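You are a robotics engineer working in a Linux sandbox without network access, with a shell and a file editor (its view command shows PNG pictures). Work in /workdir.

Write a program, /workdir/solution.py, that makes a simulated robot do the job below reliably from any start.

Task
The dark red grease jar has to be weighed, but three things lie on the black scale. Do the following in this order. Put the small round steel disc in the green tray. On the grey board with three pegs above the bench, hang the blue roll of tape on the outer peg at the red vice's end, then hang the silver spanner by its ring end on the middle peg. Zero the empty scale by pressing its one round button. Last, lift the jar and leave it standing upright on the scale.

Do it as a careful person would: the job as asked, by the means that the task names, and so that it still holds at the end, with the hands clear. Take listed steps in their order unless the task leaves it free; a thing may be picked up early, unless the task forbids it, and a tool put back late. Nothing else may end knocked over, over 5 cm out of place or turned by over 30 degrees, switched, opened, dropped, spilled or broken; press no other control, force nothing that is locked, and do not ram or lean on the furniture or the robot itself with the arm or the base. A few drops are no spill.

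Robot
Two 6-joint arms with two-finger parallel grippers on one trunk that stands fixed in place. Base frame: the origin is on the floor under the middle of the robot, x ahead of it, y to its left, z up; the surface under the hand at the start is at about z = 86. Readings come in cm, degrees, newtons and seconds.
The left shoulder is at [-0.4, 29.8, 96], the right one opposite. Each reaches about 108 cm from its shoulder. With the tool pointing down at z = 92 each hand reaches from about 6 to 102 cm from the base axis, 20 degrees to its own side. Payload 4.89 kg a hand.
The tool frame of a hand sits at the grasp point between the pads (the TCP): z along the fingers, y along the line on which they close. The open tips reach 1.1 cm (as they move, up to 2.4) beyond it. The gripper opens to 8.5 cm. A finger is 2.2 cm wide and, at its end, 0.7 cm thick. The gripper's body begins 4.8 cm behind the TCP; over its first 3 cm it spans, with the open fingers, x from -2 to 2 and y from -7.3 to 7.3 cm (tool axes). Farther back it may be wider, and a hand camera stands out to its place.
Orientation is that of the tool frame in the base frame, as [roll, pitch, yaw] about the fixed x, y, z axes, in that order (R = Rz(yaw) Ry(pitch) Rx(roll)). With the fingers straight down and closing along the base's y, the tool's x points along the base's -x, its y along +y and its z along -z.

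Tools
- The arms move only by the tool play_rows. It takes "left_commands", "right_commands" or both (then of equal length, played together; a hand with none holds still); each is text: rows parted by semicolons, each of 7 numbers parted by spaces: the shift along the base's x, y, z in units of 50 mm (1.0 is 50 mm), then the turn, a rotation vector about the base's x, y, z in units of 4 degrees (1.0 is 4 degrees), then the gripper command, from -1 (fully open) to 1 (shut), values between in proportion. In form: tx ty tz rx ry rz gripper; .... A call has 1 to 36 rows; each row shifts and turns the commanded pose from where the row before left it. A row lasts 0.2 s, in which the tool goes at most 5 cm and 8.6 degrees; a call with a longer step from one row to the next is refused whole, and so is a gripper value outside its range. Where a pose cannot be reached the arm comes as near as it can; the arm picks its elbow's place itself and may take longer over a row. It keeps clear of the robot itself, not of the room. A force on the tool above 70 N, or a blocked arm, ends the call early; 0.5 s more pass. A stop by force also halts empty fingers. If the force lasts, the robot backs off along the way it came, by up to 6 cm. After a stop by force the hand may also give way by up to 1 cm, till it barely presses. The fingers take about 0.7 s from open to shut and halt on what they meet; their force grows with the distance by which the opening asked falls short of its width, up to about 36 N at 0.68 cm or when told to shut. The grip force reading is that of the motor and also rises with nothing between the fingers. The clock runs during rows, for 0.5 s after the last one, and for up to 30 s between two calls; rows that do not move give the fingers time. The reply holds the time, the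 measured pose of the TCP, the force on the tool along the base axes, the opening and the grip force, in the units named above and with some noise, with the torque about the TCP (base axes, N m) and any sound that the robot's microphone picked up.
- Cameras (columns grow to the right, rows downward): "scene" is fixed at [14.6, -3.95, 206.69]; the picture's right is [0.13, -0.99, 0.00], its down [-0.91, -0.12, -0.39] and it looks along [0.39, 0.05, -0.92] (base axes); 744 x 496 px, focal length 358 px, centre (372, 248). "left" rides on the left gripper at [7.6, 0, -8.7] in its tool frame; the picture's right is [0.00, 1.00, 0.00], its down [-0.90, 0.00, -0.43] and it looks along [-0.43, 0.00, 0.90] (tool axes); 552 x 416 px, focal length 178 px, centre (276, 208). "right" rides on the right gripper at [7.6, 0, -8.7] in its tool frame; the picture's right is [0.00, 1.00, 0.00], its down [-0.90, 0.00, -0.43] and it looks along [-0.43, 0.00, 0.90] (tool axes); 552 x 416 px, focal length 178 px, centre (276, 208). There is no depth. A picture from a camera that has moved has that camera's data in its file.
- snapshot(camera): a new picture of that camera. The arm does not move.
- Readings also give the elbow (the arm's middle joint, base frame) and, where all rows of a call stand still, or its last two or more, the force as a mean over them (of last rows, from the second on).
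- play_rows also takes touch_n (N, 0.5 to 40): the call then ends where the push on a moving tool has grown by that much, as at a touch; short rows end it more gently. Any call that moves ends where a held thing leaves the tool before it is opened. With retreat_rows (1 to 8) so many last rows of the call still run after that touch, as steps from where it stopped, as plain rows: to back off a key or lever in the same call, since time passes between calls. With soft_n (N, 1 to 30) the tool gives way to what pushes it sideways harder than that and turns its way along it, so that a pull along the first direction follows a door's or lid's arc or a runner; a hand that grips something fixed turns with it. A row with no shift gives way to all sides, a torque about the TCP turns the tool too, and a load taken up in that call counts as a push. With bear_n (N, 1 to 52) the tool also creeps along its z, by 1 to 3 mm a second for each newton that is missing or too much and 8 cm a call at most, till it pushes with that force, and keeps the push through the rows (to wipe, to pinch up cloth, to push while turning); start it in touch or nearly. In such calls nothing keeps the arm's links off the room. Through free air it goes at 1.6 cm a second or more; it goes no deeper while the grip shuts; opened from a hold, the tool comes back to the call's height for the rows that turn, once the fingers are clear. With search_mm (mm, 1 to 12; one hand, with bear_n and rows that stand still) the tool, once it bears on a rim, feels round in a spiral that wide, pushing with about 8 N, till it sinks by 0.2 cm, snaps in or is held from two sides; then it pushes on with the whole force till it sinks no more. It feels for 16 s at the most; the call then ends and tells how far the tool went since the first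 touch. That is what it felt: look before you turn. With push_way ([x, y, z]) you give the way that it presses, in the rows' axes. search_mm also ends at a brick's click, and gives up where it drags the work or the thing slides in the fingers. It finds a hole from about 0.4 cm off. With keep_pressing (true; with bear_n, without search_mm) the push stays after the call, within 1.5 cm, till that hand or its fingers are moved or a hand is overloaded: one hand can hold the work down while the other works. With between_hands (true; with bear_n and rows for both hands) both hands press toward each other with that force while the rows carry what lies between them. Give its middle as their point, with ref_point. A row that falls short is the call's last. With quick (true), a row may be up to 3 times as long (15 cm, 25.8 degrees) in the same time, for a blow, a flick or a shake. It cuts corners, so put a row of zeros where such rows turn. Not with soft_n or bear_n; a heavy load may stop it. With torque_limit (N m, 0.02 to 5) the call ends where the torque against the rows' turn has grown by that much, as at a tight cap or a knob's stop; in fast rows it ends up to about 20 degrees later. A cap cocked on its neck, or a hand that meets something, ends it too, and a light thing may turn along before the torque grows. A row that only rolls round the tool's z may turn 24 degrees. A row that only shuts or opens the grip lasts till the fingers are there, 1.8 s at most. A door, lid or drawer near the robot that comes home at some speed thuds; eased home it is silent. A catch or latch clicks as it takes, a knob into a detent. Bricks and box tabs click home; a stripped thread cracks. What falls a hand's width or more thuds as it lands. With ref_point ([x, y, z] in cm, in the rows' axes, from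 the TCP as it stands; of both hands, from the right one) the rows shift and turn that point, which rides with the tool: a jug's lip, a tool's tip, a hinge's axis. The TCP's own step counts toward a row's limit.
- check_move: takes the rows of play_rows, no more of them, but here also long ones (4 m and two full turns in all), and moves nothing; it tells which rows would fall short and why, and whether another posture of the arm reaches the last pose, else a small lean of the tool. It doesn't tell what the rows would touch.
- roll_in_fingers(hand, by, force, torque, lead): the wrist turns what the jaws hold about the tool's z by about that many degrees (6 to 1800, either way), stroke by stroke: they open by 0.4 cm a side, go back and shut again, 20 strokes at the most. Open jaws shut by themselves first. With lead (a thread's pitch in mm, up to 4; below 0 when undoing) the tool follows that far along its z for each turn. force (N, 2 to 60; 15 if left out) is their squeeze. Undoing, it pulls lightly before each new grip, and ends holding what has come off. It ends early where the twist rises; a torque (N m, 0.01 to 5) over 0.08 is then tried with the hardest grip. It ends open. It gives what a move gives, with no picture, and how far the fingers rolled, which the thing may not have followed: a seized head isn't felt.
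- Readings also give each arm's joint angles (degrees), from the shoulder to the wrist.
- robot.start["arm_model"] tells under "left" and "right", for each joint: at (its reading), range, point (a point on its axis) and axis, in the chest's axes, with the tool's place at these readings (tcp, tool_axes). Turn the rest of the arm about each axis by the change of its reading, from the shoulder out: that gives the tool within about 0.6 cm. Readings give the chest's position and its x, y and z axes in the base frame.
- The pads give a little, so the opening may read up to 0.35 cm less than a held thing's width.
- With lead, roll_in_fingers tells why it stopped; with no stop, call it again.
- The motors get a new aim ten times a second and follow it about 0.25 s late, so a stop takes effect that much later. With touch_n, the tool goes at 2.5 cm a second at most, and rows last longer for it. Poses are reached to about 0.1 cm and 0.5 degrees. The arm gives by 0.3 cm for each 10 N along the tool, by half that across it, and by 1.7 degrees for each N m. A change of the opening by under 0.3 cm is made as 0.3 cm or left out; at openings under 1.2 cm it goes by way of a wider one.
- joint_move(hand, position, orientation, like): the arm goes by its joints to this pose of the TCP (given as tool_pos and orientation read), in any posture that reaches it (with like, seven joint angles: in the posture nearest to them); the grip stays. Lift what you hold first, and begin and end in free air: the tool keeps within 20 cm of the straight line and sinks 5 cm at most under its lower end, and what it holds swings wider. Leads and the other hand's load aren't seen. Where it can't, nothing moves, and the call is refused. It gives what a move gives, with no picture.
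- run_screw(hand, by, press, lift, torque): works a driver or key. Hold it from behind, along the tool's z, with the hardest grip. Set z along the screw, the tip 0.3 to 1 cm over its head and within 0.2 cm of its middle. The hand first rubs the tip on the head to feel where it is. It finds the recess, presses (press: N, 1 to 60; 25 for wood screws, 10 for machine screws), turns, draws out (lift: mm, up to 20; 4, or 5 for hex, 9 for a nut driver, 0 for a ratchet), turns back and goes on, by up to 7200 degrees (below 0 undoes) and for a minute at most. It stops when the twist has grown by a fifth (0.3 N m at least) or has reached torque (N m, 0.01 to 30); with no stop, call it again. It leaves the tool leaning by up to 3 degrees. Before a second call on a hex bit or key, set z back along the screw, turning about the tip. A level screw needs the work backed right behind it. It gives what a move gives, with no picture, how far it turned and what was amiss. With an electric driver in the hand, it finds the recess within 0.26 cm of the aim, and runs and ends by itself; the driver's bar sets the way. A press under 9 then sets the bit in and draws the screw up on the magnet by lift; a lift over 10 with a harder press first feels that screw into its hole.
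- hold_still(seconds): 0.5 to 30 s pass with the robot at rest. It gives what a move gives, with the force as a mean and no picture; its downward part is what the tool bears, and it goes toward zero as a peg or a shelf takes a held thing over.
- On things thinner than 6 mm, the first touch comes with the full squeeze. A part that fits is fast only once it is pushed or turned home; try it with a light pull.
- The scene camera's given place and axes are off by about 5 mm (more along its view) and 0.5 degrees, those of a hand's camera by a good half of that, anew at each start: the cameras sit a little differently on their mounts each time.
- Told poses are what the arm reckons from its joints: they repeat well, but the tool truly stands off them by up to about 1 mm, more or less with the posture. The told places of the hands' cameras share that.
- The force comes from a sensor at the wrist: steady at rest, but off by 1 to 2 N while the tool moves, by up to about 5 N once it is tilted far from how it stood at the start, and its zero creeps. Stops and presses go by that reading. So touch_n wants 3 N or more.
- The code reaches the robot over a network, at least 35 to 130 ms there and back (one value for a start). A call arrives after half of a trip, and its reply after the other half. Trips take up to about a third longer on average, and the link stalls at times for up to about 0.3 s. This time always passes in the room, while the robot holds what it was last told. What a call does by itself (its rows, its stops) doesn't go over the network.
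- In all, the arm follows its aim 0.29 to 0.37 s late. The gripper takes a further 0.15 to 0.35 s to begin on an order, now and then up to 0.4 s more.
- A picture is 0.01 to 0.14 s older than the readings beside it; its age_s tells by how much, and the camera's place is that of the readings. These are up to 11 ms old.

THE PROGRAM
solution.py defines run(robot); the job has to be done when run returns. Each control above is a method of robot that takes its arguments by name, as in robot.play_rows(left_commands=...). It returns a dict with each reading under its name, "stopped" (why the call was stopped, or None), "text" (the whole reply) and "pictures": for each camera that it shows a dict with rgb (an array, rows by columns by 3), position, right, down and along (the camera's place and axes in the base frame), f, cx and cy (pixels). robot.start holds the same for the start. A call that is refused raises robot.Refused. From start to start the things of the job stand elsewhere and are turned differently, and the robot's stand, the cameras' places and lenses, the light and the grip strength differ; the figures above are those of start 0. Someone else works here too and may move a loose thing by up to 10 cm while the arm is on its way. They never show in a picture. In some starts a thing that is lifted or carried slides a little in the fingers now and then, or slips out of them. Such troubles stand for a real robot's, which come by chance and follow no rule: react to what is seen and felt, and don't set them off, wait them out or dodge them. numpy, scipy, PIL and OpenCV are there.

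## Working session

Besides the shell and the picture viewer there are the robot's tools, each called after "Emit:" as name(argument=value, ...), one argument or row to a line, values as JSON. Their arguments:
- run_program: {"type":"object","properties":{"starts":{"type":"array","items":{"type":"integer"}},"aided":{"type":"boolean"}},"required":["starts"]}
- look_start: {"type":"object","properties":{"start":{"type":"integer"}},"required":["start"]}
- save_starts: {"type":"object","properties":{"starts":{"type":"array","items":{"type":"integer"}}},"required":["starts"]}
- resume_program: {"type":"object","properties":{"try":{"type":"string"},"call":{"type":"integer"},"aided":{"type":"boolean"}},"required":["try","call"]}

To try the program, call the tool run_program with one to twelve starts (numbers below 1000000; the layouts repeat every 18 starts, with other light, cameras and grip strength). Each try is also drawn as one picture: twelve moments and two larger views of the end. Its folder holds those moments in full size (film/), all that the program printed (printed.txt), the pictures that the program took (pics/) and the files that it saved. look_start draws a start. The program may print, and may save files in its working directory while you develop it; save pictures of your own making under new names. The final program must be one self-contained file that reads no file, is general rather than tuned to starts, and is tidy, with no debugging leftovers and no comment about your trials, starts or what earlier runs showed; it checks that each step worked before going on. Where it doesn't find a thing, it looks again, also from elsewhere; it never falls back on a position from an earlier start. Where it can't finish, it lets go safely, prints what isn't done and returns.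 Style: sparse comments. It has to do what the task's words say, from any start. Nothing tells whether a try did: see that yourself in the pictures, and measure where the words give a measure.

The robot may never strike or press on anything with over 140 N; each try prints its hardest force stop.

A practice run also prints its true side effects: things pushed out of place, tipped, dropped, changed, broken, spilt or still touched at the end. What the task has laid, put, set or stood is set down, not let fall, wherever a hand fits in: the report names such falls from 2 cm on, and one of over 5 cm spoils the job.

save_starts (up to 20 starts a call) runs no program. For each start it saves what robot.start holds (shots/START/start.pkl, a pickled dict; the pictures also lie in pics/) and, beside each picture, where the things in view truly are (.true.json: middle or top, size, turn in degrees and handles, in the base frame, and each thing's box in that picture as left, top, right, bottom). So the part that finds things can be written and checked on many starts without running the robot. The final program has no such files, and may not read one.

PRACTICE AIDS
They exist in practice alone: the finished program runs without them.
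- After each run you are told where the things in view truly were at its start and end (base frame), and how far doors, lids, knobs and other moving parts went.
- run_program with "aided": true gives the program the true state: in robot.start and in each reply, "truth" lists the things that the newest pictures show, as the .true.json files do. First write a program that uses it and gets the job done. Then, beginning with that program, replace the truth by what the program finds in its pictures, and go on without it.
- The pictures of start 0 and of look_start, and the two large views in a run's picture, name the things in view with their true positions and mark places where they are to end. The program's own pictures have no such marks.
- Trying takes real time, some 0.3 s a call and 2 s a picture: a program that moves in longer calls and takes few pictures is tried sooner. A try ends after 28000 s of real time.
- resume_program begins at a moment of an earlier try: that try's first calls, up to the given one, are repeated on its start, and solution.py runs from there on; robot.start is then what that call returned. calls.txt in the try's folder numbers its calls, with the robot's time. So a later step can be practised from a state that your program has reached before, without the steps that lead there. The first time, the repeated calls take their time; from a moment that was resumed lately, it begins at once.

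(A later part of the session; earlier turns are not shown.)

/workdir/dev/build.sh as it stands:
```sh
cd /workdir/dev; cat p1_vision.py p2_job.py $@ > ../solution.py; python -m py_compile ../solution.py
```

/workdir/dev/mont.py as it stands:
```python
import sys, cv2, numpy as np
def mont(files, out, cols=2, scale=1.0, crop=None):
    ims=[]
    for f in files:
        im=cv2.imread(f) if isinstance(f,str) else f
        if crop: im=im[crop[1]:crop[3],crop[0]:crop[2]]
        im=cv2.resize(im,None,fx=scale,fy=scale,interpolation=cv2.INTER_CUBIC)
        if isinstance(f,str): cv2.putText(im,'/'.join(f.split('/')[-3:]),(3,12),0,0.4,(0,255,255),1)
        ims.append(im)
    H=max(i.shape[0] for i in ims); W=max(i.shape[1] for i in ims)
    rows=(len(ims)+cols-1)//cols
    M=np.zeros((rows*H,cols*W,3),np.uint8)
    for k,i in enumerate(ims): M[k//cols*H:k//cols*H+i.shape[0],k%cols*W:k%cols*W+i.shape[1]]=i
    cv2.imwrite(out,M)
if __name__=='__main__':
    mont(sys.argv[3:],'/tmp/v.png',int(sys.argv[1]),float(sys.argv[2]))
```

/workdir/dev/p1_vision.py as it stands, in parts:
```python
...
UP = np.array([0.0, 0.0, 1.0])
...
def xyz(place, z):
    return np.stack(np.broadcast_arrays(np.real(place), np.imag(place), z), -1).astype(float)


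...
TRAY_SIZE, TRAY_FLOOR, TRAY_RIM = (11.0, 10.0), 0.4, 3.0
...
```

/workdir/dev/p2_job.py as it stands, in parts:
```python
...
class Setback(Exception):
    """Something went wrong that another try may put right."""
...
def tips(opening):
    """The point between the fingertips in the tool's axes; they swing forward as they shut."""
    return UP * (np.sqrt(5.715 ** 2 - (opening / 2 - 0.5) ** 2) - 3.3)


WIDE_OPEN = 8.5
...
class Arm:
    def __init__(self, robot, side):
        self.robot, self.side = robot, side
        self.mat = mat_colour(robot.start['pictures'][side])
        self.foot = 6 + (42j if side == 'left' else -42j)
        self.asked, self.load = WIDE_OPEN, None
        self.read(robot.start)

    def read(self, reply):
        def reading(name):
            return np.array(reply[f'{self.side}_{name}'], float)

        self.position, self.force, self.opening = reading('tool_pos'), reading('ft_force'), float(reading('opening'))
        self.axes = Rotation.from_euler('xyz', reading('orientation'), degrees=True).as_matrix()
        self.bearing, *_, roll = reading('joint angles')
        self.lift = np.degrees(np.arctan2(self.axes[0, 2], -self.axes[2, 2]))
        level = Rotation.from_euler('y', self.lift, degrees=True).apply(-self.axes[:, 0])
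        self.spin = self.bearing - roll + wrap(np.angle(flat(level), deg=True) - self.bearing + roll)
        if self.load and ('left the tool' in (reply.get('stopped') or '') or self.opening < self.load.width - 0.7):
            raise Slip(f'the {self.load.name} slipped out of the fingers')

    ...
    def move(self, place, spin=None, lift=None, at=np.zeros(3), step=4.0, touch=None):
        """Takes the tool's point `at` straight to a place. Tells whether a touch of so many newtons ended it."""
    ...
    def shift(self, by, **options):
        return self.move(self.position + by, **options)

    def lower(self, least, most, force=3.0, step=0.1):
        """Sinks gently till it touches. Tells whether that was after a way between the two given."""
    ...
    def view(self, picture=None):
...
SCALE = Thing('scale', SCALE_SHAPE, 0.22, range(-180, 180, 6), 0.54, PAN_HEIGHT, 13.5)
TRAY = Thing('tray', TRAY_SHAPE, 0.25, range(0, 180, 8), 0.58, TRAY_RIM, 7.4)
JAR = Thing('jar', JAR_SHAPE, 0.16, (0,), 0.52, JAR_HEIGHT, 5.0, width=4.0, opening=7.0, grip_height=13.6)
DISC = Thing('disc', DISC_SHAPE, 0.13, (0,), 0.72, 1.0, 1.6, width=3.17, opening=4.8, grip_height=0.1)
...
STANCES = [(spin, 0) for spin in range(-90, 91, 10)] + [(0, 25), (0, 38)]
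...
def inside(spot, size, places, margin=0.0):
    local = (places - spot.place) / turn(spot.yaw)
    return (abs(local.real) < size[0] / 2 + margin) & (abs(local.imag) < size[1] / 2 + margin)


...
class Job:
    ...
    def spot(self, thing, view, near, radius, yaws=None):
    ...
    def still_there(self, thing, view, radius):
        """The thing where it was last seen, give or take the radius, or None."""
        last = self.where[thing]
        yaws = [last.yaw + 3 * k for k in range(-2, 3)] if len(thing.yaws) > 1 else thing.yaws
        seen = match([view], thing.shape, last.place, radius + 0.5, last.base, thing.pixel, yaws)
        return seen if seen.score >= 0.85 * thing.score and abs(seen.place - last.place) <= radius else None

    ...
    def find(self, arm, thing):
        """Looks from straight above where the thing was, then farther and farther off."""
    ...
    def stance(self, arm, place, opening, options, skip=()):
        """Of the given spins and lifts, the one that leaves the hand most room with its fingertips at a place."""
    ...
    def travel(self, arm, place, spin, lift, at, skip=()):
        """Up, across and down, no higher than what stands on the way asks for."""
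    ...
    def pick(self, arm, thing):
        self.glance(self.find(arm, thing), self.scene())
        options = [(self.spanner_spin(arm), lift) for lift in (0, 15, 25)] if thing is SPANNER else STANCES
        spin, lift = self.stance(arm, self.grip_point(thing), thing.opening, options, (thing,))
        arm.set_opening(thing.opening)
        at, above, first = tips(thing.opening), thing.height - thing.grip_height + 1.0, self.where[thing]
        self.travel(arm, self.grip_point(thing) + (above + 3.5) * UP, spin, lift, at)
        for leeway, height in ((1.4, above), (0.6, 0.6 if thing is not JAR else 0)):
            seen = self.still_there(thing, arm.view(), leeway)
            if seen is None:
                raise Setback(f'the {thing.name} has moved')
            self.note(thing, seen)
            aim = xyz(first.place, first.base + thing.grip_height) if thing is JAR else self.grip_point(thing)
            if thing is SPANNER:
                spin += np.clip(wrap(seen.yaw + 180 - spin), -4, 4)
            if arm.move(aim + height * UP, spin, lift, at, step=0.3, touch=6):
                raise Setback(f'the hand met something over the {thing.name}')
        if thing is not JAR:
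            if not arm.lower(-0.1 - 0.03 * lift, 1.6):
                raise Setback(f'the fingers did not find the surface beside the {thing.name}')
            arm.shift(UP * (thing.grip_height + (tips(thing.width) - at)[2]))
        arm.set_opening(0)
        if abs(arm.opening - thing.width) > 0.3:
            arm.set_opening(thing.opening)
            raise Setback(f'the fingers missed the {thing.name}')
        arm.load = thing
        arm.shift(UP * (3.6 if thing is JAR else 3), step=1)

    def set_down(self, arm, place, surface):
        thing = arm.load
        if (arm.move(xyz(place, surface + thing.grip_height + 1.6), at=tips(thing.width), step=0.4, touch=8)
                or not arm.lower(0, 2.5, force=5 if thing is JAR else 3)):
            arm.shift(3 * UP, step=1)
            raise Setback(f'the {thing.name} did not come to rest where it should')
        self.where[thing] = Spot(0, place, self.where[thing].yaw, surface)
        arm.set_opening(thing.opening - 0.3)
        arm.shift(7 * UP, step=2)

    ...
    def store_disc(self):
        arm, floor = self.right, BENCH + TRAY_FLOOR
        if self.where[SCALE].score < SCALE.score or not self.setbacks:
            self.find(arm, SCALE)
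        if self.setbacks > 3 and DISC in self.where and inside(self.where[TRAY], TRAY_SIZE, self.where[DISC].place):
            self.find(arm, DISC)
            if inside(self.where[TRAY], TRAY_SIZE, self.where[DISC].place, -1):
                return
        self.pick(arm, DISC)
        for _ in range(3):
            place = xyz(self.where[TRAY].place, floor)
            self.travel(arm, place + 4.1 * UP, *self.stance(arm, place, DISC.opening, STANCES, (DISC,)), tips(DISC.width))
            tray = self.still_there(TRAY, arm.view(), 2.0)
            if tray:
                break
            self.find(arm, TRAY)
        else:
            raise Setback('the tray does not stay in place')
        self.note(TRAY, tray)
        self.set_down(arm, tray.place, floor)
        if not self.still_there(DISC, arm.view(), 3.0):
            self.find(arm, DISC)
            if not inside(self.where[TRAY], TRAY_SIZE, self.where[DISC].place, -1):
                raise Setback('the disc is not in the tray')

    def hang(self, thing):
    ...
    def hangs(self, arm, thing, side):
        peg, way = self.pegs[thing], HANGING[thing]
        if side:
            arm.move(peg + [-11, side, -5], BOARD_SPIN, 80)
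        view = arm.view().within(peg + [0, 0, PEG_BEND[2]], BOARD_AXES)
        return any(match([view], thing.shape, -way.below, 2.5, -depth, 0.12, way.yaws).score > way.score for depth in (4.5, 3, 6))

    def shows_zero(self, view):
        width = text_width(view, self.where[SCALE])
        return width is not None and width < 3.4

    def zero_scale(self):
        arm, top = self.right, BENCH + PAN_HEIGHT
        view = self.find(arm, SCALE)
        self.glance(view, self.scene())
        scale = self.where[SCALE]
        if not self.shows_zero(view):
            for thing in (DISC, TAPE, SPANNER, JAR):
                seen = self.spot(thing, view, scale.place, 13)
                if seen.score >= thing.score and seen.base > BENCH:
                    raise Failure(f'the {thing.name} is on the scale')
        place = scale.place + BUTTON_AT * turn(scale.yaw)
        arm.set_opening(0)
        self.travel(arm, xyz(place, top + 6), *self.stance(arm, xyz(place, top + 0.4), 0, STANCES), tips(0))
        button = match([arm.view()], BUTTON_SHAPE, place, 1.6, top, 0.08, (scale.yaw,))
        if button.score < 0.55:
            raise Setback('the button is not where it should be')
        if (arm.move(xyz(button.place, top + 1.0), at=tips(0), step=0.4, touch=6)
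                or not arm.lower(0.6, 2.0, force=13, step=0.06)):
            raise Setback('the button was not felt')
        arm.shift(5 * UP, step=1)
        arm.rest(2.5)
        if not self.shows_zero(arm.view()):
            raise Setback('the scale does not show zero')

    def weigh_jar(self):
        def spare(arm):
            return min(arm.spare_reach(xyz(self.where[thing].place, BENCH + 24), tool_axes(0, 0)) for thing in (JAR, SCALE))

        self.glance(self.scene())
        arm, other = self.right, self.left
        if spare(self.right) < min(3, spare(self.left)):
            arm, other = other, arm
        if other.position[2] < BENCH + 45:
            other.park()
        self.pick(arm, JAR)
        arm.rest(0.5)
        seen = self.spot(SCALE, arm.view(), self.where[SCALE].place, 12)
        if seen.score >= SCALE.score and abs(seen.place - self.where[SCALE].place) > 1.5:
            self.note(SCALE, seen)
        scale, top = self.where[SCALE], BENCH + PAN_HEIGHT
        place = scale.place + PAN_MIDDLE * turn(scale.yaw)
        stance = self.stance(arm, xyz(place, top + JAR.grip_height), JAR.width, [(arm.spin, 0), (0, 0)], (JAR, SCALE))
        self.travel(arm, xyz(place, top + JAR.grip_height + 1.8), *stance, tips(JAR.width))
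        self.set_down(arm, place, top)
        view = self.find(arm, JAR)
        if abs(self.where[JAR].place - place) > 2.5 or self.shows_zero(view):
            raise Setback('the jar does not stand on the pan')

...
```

View /workdir/runs/008_start10/film.png

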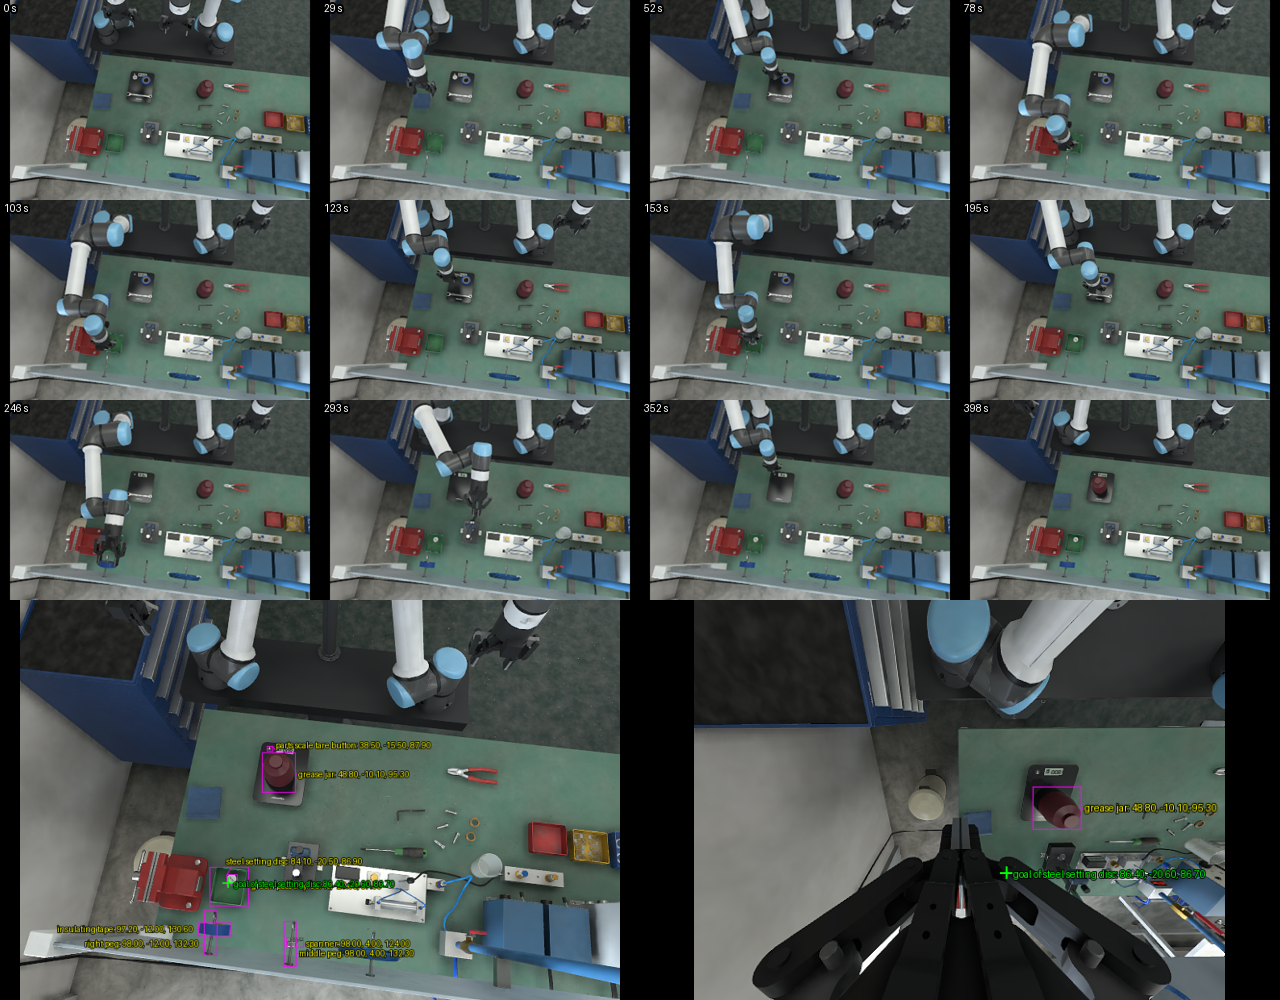

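```bash
cd /workdir; grep -h TEXT runs/008_start*/log.txt | sed 's/the commanded pose.*\[/[/' | cut -c1-260; echo; sed -n '/pick right disc/,/spot tape/p' runs/008_start10/log.txt | cut -c1-140 | head -100
```

```text
207 346.7 TEXT stopped in row 26 (right hand): the force on the tool changed by as much as was asked; ['heard: click']
147 231.9 TEXT stopped in row 25 (right hand): the force on the tool changed by as much as was asked; ['heard: click']
143 237.8 TEXT stopped in row 27 (right hand): the force on the tool changed by as much as was asked; ['heard: click']
114 172.0 TEXT stopped in row 4 (right hand): the held thing left the tool; []
167 261.4 TEXT stopped in row 25 (right hand): the force on the tool changed by as much as was asked; ['heard: click']
188 289.7 TEXT stopped in row 6 (right hand): the held thing left the tool; []

 43  59.7 pick right disc -> None 
 43  59.7 stance [86.30 -19.40 86.40] -> [0 25] 
 44  61.8 move [41.01 -14.79 104.00] -> False pos [40.99 -14.80 106.27] sp 0 li 0 F [ 0.1  0.1 -1.2] op 3.17
 45  66.3 move [86.30 -19.40 104.00] -> False pos [85.33 -19.35 106.08] sp 0 li 25 F [-0.5 -0.4  0.1] op 3.17
 46  72.4 move [86.30 -19.40 90.50] -> False pos [85.30 -19.33 92.58] sp 0 li 25 F [-0.3 -0.3  0. ] op 3.17
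 47  72.4 PIC 15 right
 47  72.4 still_there tray -> None 
 48  74.6 move [85.76 -19.24 87.20] -> False pos [85.37 -19.21 106.11] sp 0 li 25 F [ 0.5 -0.3 -0.9] op 3.17
 49  75.7 move [86.30 -19.40 87.20] -> False pos [89.16 -19.38 105.84] sp 0 li 15 F [-0.2  0.  -0.1] op 3.17
 50  76.6 move [86.30 -19.40 86.00] -> False pos [89.16 -19.45 104.78] sp 0 li 15 F [-0.3  0.3  0. ] op 3.17
 51  76.6 PIC 16 right
 51  76.6 spot tray -> [0.82 (86.30 -20.74) 178.65 86.00] 
 51  76.6 note tray [0.82 (86.30 -20.74) 178.65 86.00] -> None 
 51  76.6 stance [86.30 -20.74 86.40] -> [0 25] 
 52  77.7 move [89.75 -19.45 104.00] -> False pos [89.18 -19.46 106.09] sp 0 li 15 F [ 0.3 -0.1 -0.5] op 3.17
 53  78.8 move [86.30 -20.74 104.00] -> False pos [85.36 -20.74 106.09] sp 0 li 25 F [-0.1 -0.3 -0.2] op 3.17
 54  84.9 move [86.30 -20.74 90.50] -> False pos [85.36 -20.73 92.63] sp 0 li 25 F [ 0.  -0.2  0.3] op 3.17
 55  84.9 PIC 17 right
 55  84.9 still_there tray -> None 
 56  87.1 move [85.82 -20.73 87.20] -> False pos [85.32 -20.77 106.07] sp 0 li 25 F [ 0.1 -0.1 -0.2] op 3.17
 57  88.3 move [86.30 -20.74 87.20] -> False pos [89.22 -20.67 105.91] sp 0 li 15 F [ 0.   0.2 -0.5] op 3.17
 58  89.3 move [86.30 -20.74 86.00] -> False pos [89.09 -20.74 104.75] sp 0 li 15 F [ 0.1 -0.4 -0.1] op 3.17
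 59  89.3 PIC 18 right
 59  89.3 spot tray -> [0.82 (86.30 -20.74) 0.00 86.00] 
 59  89.3 note tray [0.82 (86.30 -20.74) 0.00 86.00] -> None 
 59  89.3 stance [86.30 -20.74 86.40] -> [0 25] 
 60  90.3 move [89.69 -20.74 104.00] -> False pos [89.11 -20.74 106.14] sp 0 li 15 F [ 0.  -0.2 -0.5] op 3.17
 61  91.6 move [86.30 -20.74 104.00] -> False pos [85.34 -20.73 106.14] sp 0 li 25 F [0.1 0.  0.2] op 3.17
 62  97.9 move [86.30 -20.74 90.50] -> False pos [85.37 -20.75 92.68] sp 0 li 25 F [ 0.  -0.1  0.4] op 3.17
 63  97.9 PIC 19 right
 63  97.9 still_there tray -> None 
 64 100.1 move [85.83 -20.81 87.20] -> False pos [85.37 -20.79 106.12] sp 0 li 25 F [ 0.3 -0.2 -0.6] op 3.17
 65 101.2 move [86.30 -20.74 87.20] -> False pos [89.08 -20.72 105.92] sp 0 li 15 F [-0.6 -0.1  0.1] op 3.17
 66 102.1 move [86.30 -20.74 86.00] -> False pos [89.21 -20.73 104.62] sp 0 li 15 F [0.  0.  0.2] op 3.17
 67 102.1 PIC 20 right
 67 102.1 spot tray -> [0.82 (86.30 -20.74) 0.00 86.00] 
 67 102.1 note tray [0.82 (86.30 -20.74) 0.00 86.00] -> None 
 67 102.1 stance [41.04 -14.73 87.90] -> [0 0] 
 68 103.1 move [89.80 -20.73 103.46] -> False pos [89.26 -20.72 105.65] sp 0 li 15 F [-0.1  0.  -1. ] op 3.17
 69 107.8 move [41.04 -14.73 103.46] -> False pos [40.99 -14.76 105.81] sp 0 li 0 F [-0.1  0.3 -0.4] op 3.17
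 70 109.5 move [41.04 -14.73 91.90] -> False pos [41.06 -14.72 94.21] sp 0 li 0 F [-0.2  0.5 -0.6] op 3.17
 71 111.5 move [41.04 -14.73 89.50] t8 -> False pos [41.11 -14.72 91.82] sp 0 li 0 F [-0.4  0.2 -0.8] op 3.17
 72 115.8 move [41.11 -14.72 89.32] t3 -> True pos [41.10 -14.74 90.25] sp 0 li 0 F [-0.1  0.4  0.2] op 3.17
 72 115.8 lower 0 2.50 -> True 
 73 116.9 set_opening 4.50 -> None pos [41.10 -14.75 90.25] sp 0 li 0 F [-0.2  0.2  0.2] op 4.55
 74 118.4 move [41.10 -14.75 97.25] -> False pos [41.05 -14.73 97.30] sp 0 li 0 F [ 0.1  0.4 -0.5] op 4.55
 75 119.9 move [41.05 -14.73 102.30] -> False pos [41.12 -14.72 102.30] sp 0 li 0 F [ 0.   0.9 -0.3] op 4.55
 76 120.8 move [33.52 -14.76 86.00] -> False pos [41.08 -14.71 103.23] sp 0 li 0 F [-0.2  0.3 -0.2] op 4.55
 77 122.8 move [41.04 -14.73 86.00] -> False pos [48.57 -14.78 103.29] sp 0 li 0 F [-0.3  0.3  0.1] op 4.55
 78 122.8 PIC 21 right
 78 122.8 spot disc -> [0.86 (41.38 -14.70) 0 87.80] 
 78 122.8 note disc [0.86 (41.38 -14.70) 0 87.80] -> None 
 79 122.8 PIC 22 scene
 79 122.8 spot jar -> [0.00 (52.46 24.23) 0 86.00] 
 79 122.8 spot jar -> [0.74 (46.23 33.31) 0 86.00] 
 79 122.8 spot tray -> [0.15 (79.55 -18.24) 0.00 86.00] 
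 79 122.8 spot tray -> [0.89 (87.05 -18.99) 0.00 86.00] 
 79 122.8 stance [41.38 -14.70 87.90] -> [0 0] 
 80 124.8 set_opening 4.80 -> None pos [48.57 -14.79 103.29] sp 0 li -0 F [0.  0.2 0.1] op 4.84
 81 126.8 move [41.38 -14.70 101.20] -> False pos [41.42 -14.71 103.31] sp 0 li 0 F [-0.1  0.4 -0.4] op 4.84
 82 128.3 move [41.38 -14.70 93.30] -> False pos [41.44 -14.68 95.41] sp 0 li 0 F [-0.3  0.3  0.2] op 4.84
 83 128.3 PIC 23 right
 83 128.3 still_there disc -> [0.88 (41.14 -14.64) 0 87.80] 
 83 128.3 note disc [0.88 (41.14 -14.64) 0 87.80] -> None 
 84 131.7 move [41.14 -14.64 89.80] t6 -> False pos [41.21 -14.69 91.97] sp 0 li 0 F [0.  0.4 0.2] op 4.84
 85 131.7 PIC 24 right
 85 131.7 still_there disc -> [0.88 (41.09 -14.64) 0 87.80] 
 85 131.7 note disc [0.88 (41.09 -14.64) 0 87.80] -> None 
 86 133.5 move [41.09 -14.64 88.50] t6 -> False pos [41.09 -14.62 90.53] sp 0 li 0 F [ 0.   0.7 -0.2] op 4.84
 87 135.7 move [41.09 -14.62 88.93] t3 -> True pos [41.10 -14.62 89.94] sp 0 li 0 F [ 0.4  0.4 -0.1] op 4.84
 87 135.7 lower -0.10 1.60 -> True 
 88 136.6 move [41.10 -14.62 90.26] -> False pos [41.09 -14.61 90.24] sp 0 li 0 F [ 0.2  0.2 -0.1] op 4.84
 89 138.6 set_opening 0 -> None pos [41.09 -14.61 90.24] sp -0 li -0 F [0.5 0.5 0.1] op 3.17
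 90 140.1 move [41.09 -14.61 93.24] -> False pos [41.10 -14.63 93.29] sp -0 li -0 F [ 0.4  0.2 -0.7] op 3.17
 90 140.1 pick right disc -> None 
 90 140.1 stance [86.30 -20.74 86.40] -> [0 25] 
 91 142.2 move [41.09 -14.63 104.00] -> False pos [41.03 -14.66 106.27] sp -0 li -0 F [ 0.   0.6 -1.3] op 3.17
 92 146.7 move [86.30 -20.74 104.00] -> False pos [85.34 -20.72 106.05] sp 0 li 25 F [-0.9  0.1 -0.9] op 3.17
 93 152.8 move [86.30 -20.74 90.50] -> False pos [85.39 -20.70 92.66] sp 0 li 25 F [ 0.  -0.1 -0.2] op 3.12
 94 152.8 PIC 25 right
 94 152.8 still_there tray -> None 
 95 155.1 move [85.75 -20.67 87.20] -> False pos [85.26 -20.65 106.08] sp 0 li 25 F [ 0.4  0.  -0.3] op 3.12
 96 157.0 move [86.30 -20.74 87.20] -> False pos [89.08 -20.73 105.85] sp 0 li 15 F [ 0.1  0.4 -0.4] op 3.12
 97 157.9 move [86.30 -20.74 86.00] -> False pos [89.13 -20.82 104.71] sp 0 li 15 F [-0.4  0.3 -0.4] op 3.12
 98 157.9 PIC 26 right
 98 157.9 spot tray -> [0.82 (86.30 -20.74) 0.00 86.00] 
 98 157.9 note tray [0.82 (86.30 -20.74) 0.00 86.00] -> None 
 98 157.9 stance [86.30 -20.74 86.40] -> [0 25] 
 99 159.0 move [89.72 -20.82 104.00] -> False pos [89.15 -20.85 106.14] sp 0 li 15 F [ 0.   0.  -0.9] op 3.12
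100 160.1 move [86.30 -20.74 104.00] -> False pos [85.30 -20.72 106.15] sp 0 li 25 F [ 0.3  0.1 -0.7] op 3.08
101 166.4 move [86.30 -20.74 90.50] -> False pos [85.39 -20.76 92.70] sp 0 li 25 F [-0.1  0.1 -0.2] op 3.08
102 166.4 PIC 27 right
102 166.4 still_there tray -> None 
103 168.6 move [85.85 -20.70 87.20] -> False pos [85.38 -20.66 106.07] sp 0 li 25 F [ 0.1  0.  -0.4] op 3.08
104 169.8 move [86.30 -20.74 87.20] -> False pos [89.18 -20.72 105.77] sp 0 li 15 F [ 0.   0.1 -1. ] op 3.08
105 170.9 move [86.30 -20.74 86.00] -> False pos [89.10 -20.74 104.79] sp 0 li 15 F [-0.2  0.3 -0.7] op 3.08
106 170.9 PIC 28 right
106 170.9 spot tray -> [0.81 (86.30 -20.74) 0.00 86.00] 
106 170.9 note tray [0.81 (86.30 -20.74) 0.00 86.00] -> None 
106 170.9 stance [86.30 -20.74 86.40] -> [0 25] 
```

```bash
cd /workdir; ls runs/008_start10/pics/*_right.png | sed -n '15,18p'; ls runs/008_start11/pics/*_right.png | sed -n 15,16p;  python3 - <<'E'
import sys,glob; sys.path.insert(0,'dev')
from mont import mont
a=sorted(glob.glob('runs/008_start10/pics/*_right.png')); b=sorted(glob.glob('runs/008_start11/pics/*_right.png'))
mont([a[14],a[15],b[14],b[15]],'/tmp/a.png',2)
E
```

```text
runs/008_start10/pics/057_right.png
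runs/008_start10/pics/061_right.png
runs/008_start10/pics/067_right.png
runs/008_start10/pics/071_right.png
runs/008_start11/pics/057_right.png
runs/008_start11/pics/063_right.png
```

View /tmp/a.png

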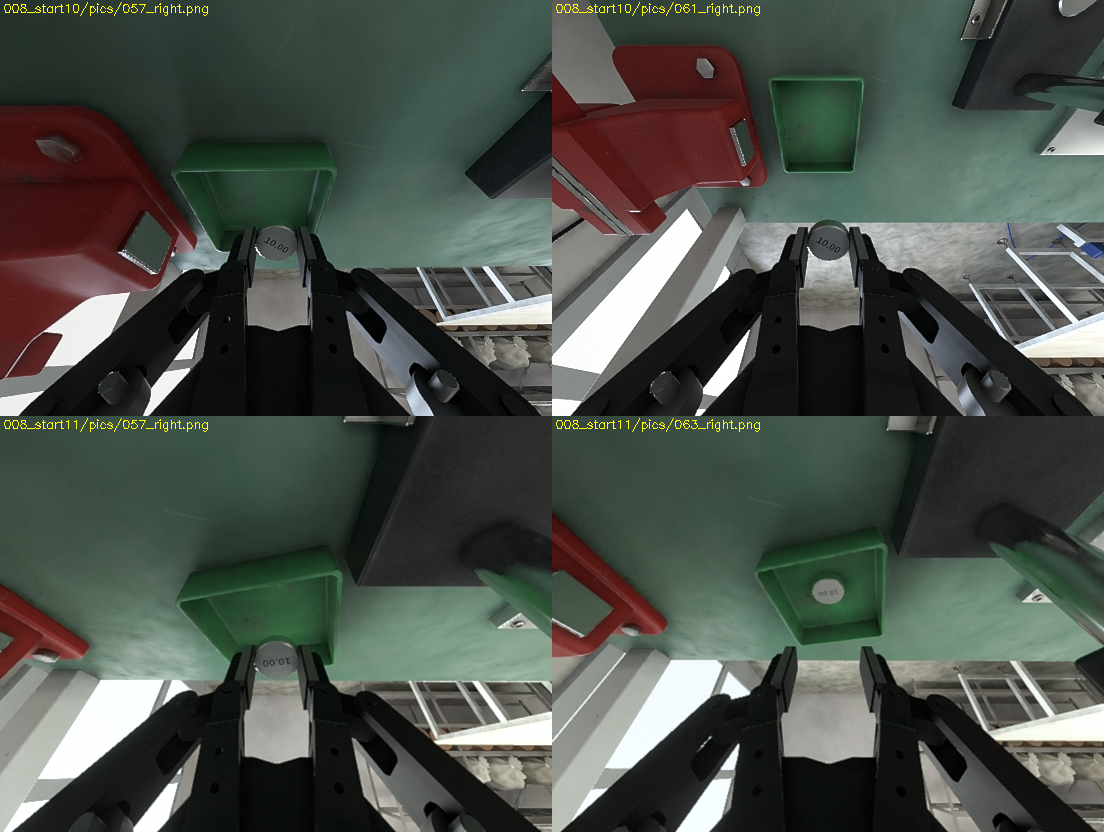

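```bash
cd /workdir; grep -v "spot tray\|spot jar\| note \|PIC" runs/008_start2/log.txt | cut -c1-135 | awk '$1>=108 && $1<=124 || $1>=178'; sed -n 1,3p runs/008_start2/calls.txt | cut -c1-200
```

```text
108 163.8 move [36.96 -9.67 89.70] t6 -> False pos [36.97 -9.59 92.02] sp -90 li 0 F [0.1 0.  0.5] op 3.17
109 163.8 still_there spanner -> [0.75 (36.95 -9.92) 89.49 87.80] 
110 165.6 move [36.95 -9.67 88.40] t6 -> False pos [36.87 -9.74 90.74] sp -91 li 0 F [-0.3  0.2  0.7] op 3.17
111 168.0 move [36.87 -9.74 89.14] t3 -> True pos [36.88 -9.73 90.15] sp -91 li 0 F [-0.5 -0.2  0.5] op 3.17
111 168.0 lower -0.10 1.60 -> True 
112 168.9 move [36.88 -9.73 90.25] -> False pos [36.87 -9.71 90.24] sp -91 li 0 F [-0.3  0.4 -0.1] op 3.17
113 170.4 set_opening 0 -> None pos [36.84 -9.73 90.23] sp -91 li -0 F [-0.1  0.2 -0.1] op 1.36
114 172.0 TEXT stopped in row 4 (right hand): the held thing left the tool; the commanded pose is now the measured one []
114 172.0 move RAISED Slip('the spanner slipped out of the fingers')
114 172.0 pick RAISED Slip('the spanner slipped out of the fingers')
115 173.5 set_opening 3.20 -> None pos [36.85 -9.72 93.27] sp -91 li -0 F [-0.7  0.4  0. ] op 3.20
116 175.0 move [36.85 -9.72 98.27] -> False pos [36.79 -9.75 98.28] sp -91 li -0 F [0.6 0.2 0.4] op 3.20
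117 176.3 move [36.82 -2.18 86.00] -> False pos [36.87 -9.75 103.31] sp -91 li -0 F [0.2 0.  0. ] op 3.20
118 179.6 move [36.84 -9.72 86.00] -> False pos [44.41 -9.73 103.31] sp 0 li 0 F [-0.4 -0.2 -0.4] op 3.20
119 179.6 spot spanner -> [0.65 (36.88 -9.70) 88.86 87.80] 
120 179.6 stance [36.88 -9.45 87.80] -> [-91.14 0] 
120 179.6 set_opening 3.20 -> None pos [44.41 -9.73 103.31] sp 0 li 0 F [-0.4 -0.2 -0.4] op 3.20
121 184.4 move [36.88 -9.45 101.00] -> False pos [36.86 -9.43 103.26] sp -91 li 0 F [-0.1 -0.1  0.1] op 3.20
122 185.9 move [36.88 -9.45 93.20] -> False pos [36.89 -9.45 95.56] sp -91 li 0 F [0.  0.3 0.5] op 3.20
123 185.9 still_there spanner -> [0.78 (37.07 -9.96) 88.78 87.80] 
124 189.1 move [37.08 -9.71 89.70] t6 -> False pos [37.14 -9.67 91.92] sp -91 li 0 F [-0.7  0.2  0.8] op 3.20
178 276.7 move [48.52 11.28 105.50] -> False pos [48.54 11.32 107.04] sp 0 li 0 F [0.2 0.2 0.3] op 7.07
179 276.7 still_there jar -> [0.69 (48.87 11.22) 0 86.00] 
180 279.9 move [48.52 11.28 102.00] t6 -> False pos [48.54 11.31 103.54] sp 0 li 0 F [-0.8  0.2 -0.4] op 7.07
181 279.9 still_there jar -> [0.69 (48.68 11.26) 0 86.00] 
182 282.3 move [48.52 11.28 99.60] t6 -> False pos [48.52 11.31 101.14] sp 0 li 0 F [-0.1  0.   0.3] op 7.07
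183 284.4 set_opening 0 -> None pos [48.56 11.28 101.65] sp -0 li 1 F [ 0.   1.1 10.6] op 3.97
184 285.9 move [48.56 11.28 105.25] -> False pos [48.50 11.27 104.71] sp -0 li 1 F [ 0.2  0.1 -7.6] op 3.97
184 285.9 pick right jar -> None 
186 287.0 spot scale -> [0.42 (31.91 -9.95) -179.87 86.00] 
186 287.0 stance [32.02 -9.72 101.40] -> [0 0] 
187 288.1 move [48.50 11.26 103.20] -> False pos [48.50 11.27 105.40] sp -0 li -0 F [ 0.4  0.3 -8.1] op 3.97
188 289.7 TEXT stopped in row 6 (right hand): the held thing left the tool; the commanded pose is now the measured one []
188 289.7 move RAISED Slip('the jar slipped out of the fingers')
189 291.4 set_opening 7.00 -> None pos [40.96 1.61 105.48] sp -0 li 0 F [0.5 0.6 0.5] op 7.04
190 292.9 move [40.96 1.61 110.48] -> False pos [40.98 1.62 110.46] sp -0 li 0 F [-0.3  0.1 -0.2] op 7.04
192 294.2 move [33.58 1.78 86.00] -> False pos [40.98 1.78 114.36] sp -0 li 0 F [0.  0.5 0. ] op 7.04
193 295.5 move [44.39 6.02 86.00] -> False pos [51.99 6.09 114.30] sp 0 li 0 F [ 0.4  0.2 -0.2] op 7.04
195 295.5 stance [44.89 6.15 99.60] -> [0 0] 
195 295.5 set_opening 7.00 -> None pos [51.99 6.09 114.30] sp 0 li 0 F [ 0.4  0.2 -0.2] op 7.04
196 297.1 move [44.89 6.15 112.74] -> False pos [44.89 6.06 114.28] sp 0 li 0 F [0.6 0.2 0. ] op 7.04
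197 298.4 move [44.89 6.15 105.50] -> False pos [44.94 6.24 107.03] sp 0 li 0 F [0.3 0.3 1.2] op 7.04
198 298.4 still_there jar -> [0.71 (45.22 6.07) 0 86.00] 
199 301.6 move [44.89 6.15 102.00] t6 -> False pos [44.90 6.11 103.56] sp 0 li 0 F [0.6 0.4 0.9] op 7.04
200 301.6 still_there jar -> [0.71 (45.04 6.11) 0 86.00] 
201 303.9 move [44.89 6.15 99.60] t6 -> False pos [44.94 6.12 101.19] sp 0 li 0 F [-0.1 -0.3  0.3] op 7.04
202 306.1 set_opening 0 -> None pos [45.02 6.12 101.68] sp -0 li 1 F [0.1 1.8 8.7] op 3.97
203 307.6 move [45.02 6.12 105.28] -> False pos [44.91 6.16 104.78] sp -0 li 1 F [-0.2  0.4 -7.7] op 3.97
203 307.6 pick right jar -> None 
205 308.6 spot scale -> [0.51 (31.92 -9.93) -180.00 86.00] 
205 308.6 stance [32.02 -9.72 101.40] -> [0 0] 
206 309.8 move [44.92 6.16 103.20] -> False pos [44.92 6.14 105.33] sp -0 li 0 F [-0.6  0.4 -8. ] op 3.97
207 312.3 move [32.02 -9.72 103.20] -> False pos [32.08 -9.63 105.42] sp 0 li 0 F [-0.6 -0.1 -7.9] op 3.97
208 313.1 move [32.02 -9.72 103.00] t8 -> False pos [31.96 -9.75 105.23] sp 0 li 0 F [ 0.2  0.5 -8.2] op 3.97
209 318.1 move [31.96 -9.75 102.73] t5 -> True pos [32.04 -9.81 103.47] sp 0 li 0 F [ 0.2  0.2 -6.1] op 3.97
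209 318.1 lower 0 2.50 -> True 
210 319.4 set_opening 6.70 -> None pos [32.03 -9.80 103.48] sp -0 li 0 F [ 0.8 -0.2  0.1] op 6.72
211 320.9 move [32.03 -9.80 110.48] -> False pos [31.94 -9.79 110.51] sp -0 li 0 F [-0.3  1.2 -0.3] op 6.72
212 322.0 move [24.54 -9.73 86.00] -> False pos [32.04 -9.72 114.24] sp -0 li 0 F [-0.3  0.5  0.1] op 6.72
213 323.1 move [32.02 -9.72 86.00] -> False pos [39.64 -9.73 114.36] sp 0 li 0 F [-0.5 -0.3  0. ] op 6.72
214 323.1 text_width -> 4.95 
215 324.2 move [39.64 -9.73 118.00] -> False pos [39.61 -9.75 117.99] sp 0 li 0 F [-0.4  0.2 -0.4] op 6.72
216 326.9 move [30.00 -42.00 135.00] -> False pos [30.01 -41.90 134.96] sp 0 li 0 F [0.5 0.  0.3] op 6.72
1 1.9 s play_rows
2 4.3 s play_rows
3 10.5 s play_rows
```

```bash
cd /workdir; python3 - <<'E'
import re
p='dev/p2_job.py'; s=open(p).read()
def rep(a,b):
    global s
    assert s.count(a)==1,(s.count(a),a); s=s.replace(a,b)
rep("""        self.asked, self.load = WIDE_OPEN, None
""","""        self.asked, self.load, self.clicked = WIDE_OPEN, None, False
""")
rep("""        self.axes = Rotation.from_euler('xyz', reading('orientation'), degrees=True).as_matrix()
""","""        self.axes = Rotation.from_euler('xyz', reading('orientation'), degrees=True).as_matrix()
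        self.clicked |= 'click' in reply.get('text', '').partition('heard:')[2]
""")
rep("""self.travel(arm, place + 4.1 * UP, *self.stance(arm, place, DISC.opening, STANCES, (DISC,)), tips(DISC.width))""",
    """self.travel(arm, place + 9 * UP, *self.stance(arm, place, DISC.opening, STANCES, (DISC,)), tips(DISC.width))""")
rep("""        if not self.still_there(DISC, arm.view(), 3.0):
            self.find(arm, DISC)
            if not inside(self.where[TRAY], TRAY_SIZE, self.where[DISC].place, -1):
                raise Setback('the disc is not in the tray')
""","""        view = arm.view()
        if not (self.still_there(TRAY, view, 1.5) and self.still_there(DISC, view, 1.5)) and not self.disc_in_tray(arm):
            raise Setback('the disc is not in the tray')

    def disc_in_tray(self, arm):
        self.find(arm, TRAY)
        self.find(arm, DISC)
        return inside(self.where[TRAY], TRAY_SIZE, self.where[DISC].place, -1)
""")
rep("""        if self.setbacks > 3 and DISC in self.where and inside(self.where[TRAY], TRAY_SIZE, self.where[DISC].place):
            self.find(arm, DISC)
            if inside(self.where[TRAY], TRAY_SIZE, self.where[DISC].place, -1):
                return
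""","""        if self.setbacks > 3 and self.disc_in_tray(arm):
            return
""")
rep("""        arm.shift(7 * UP, step=2)""","""        arm.shift(9 * UP, step=2)""")
rep("""at, above, first = tips(thing.opening), thing.height""","""at, above, first = tips(thing.width if thing is JAR else thing.opening), thing.height""")
rep("grip_height=13.6","grip_height=13.5")
rep("""        if (arm.move(xyz(button.place, top + 1.0), at=tips(0), step=0.4, touch=6)
                or not arm.lower(0.6, 2.0, force=13, step=0.06)):
            raise Setback('the button was not felt')
        arm.shift(5 * UP, step=1)
""","""        arm.clicked = False
        for force in (20, 32, 44):
            if (arm.move(xyz(button.place, top + 1.0), at=tips(0), step=0.4, touch=6)
                    or not arm.lower(0.6, 2.8, force=force, step=0.08)):
                raise Setback('the button was not felt')
            arm.shift((5 if arm.clicked else 1.5) * UP, step=1)
            if arm.clicked:
                break
""")
rep("""        seen = self.spot(SCALE, arm.view(), self.where[SCALE].place, 12)
""","""        seen = self.spot(SCALE, arm.view(), self.where[SCALE].place, 12, [self.where[SCALE].yaw + 5 * k for k in range(-6, 7)])
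""")
open(p,'w').write(s)
E
sh dev/build.sh p3_log.py
cat > dev/ev.py <<'E'
"""events of runs: python dev/ev.py 009"""
import sys,glob,re
for d in sorted(glob.glob(f'/workdir/runs/{sys.argv[1]}_start*')):
    L=open(d+'/log.txt').read().split('\n'); print('==',d.split('/')[-1])
    lastpos=''
    for i,l in enumerate(L):
        m=re.search(r'pos \[.*?\] sp \S+ li \S+',l)
        if 'RAISED' in l and (i==0 or 'RAISED' not in L[i-1]):
            nxt=next((re.search(r'pos \[.*?\]',x).group(0) for x in L[i:] if re.search(r'pos \[.*?\]',x)),'')
            print('  ',l[:100],'| from',lastpos,'| to',nxt)
        elif ('TEXT' in l and 'click' not in l and 'left the tool' not in l) or ('still_there' in l and 'None' in l) or re.search(r'(thread|hangs \w+|lower.*) -> False',l):
            print('  ',re.sub(r'; the commanded.*\[',' [',l)[:170])
        if m: lastpos=m.group(0)
E
```

```text
(no output)
```

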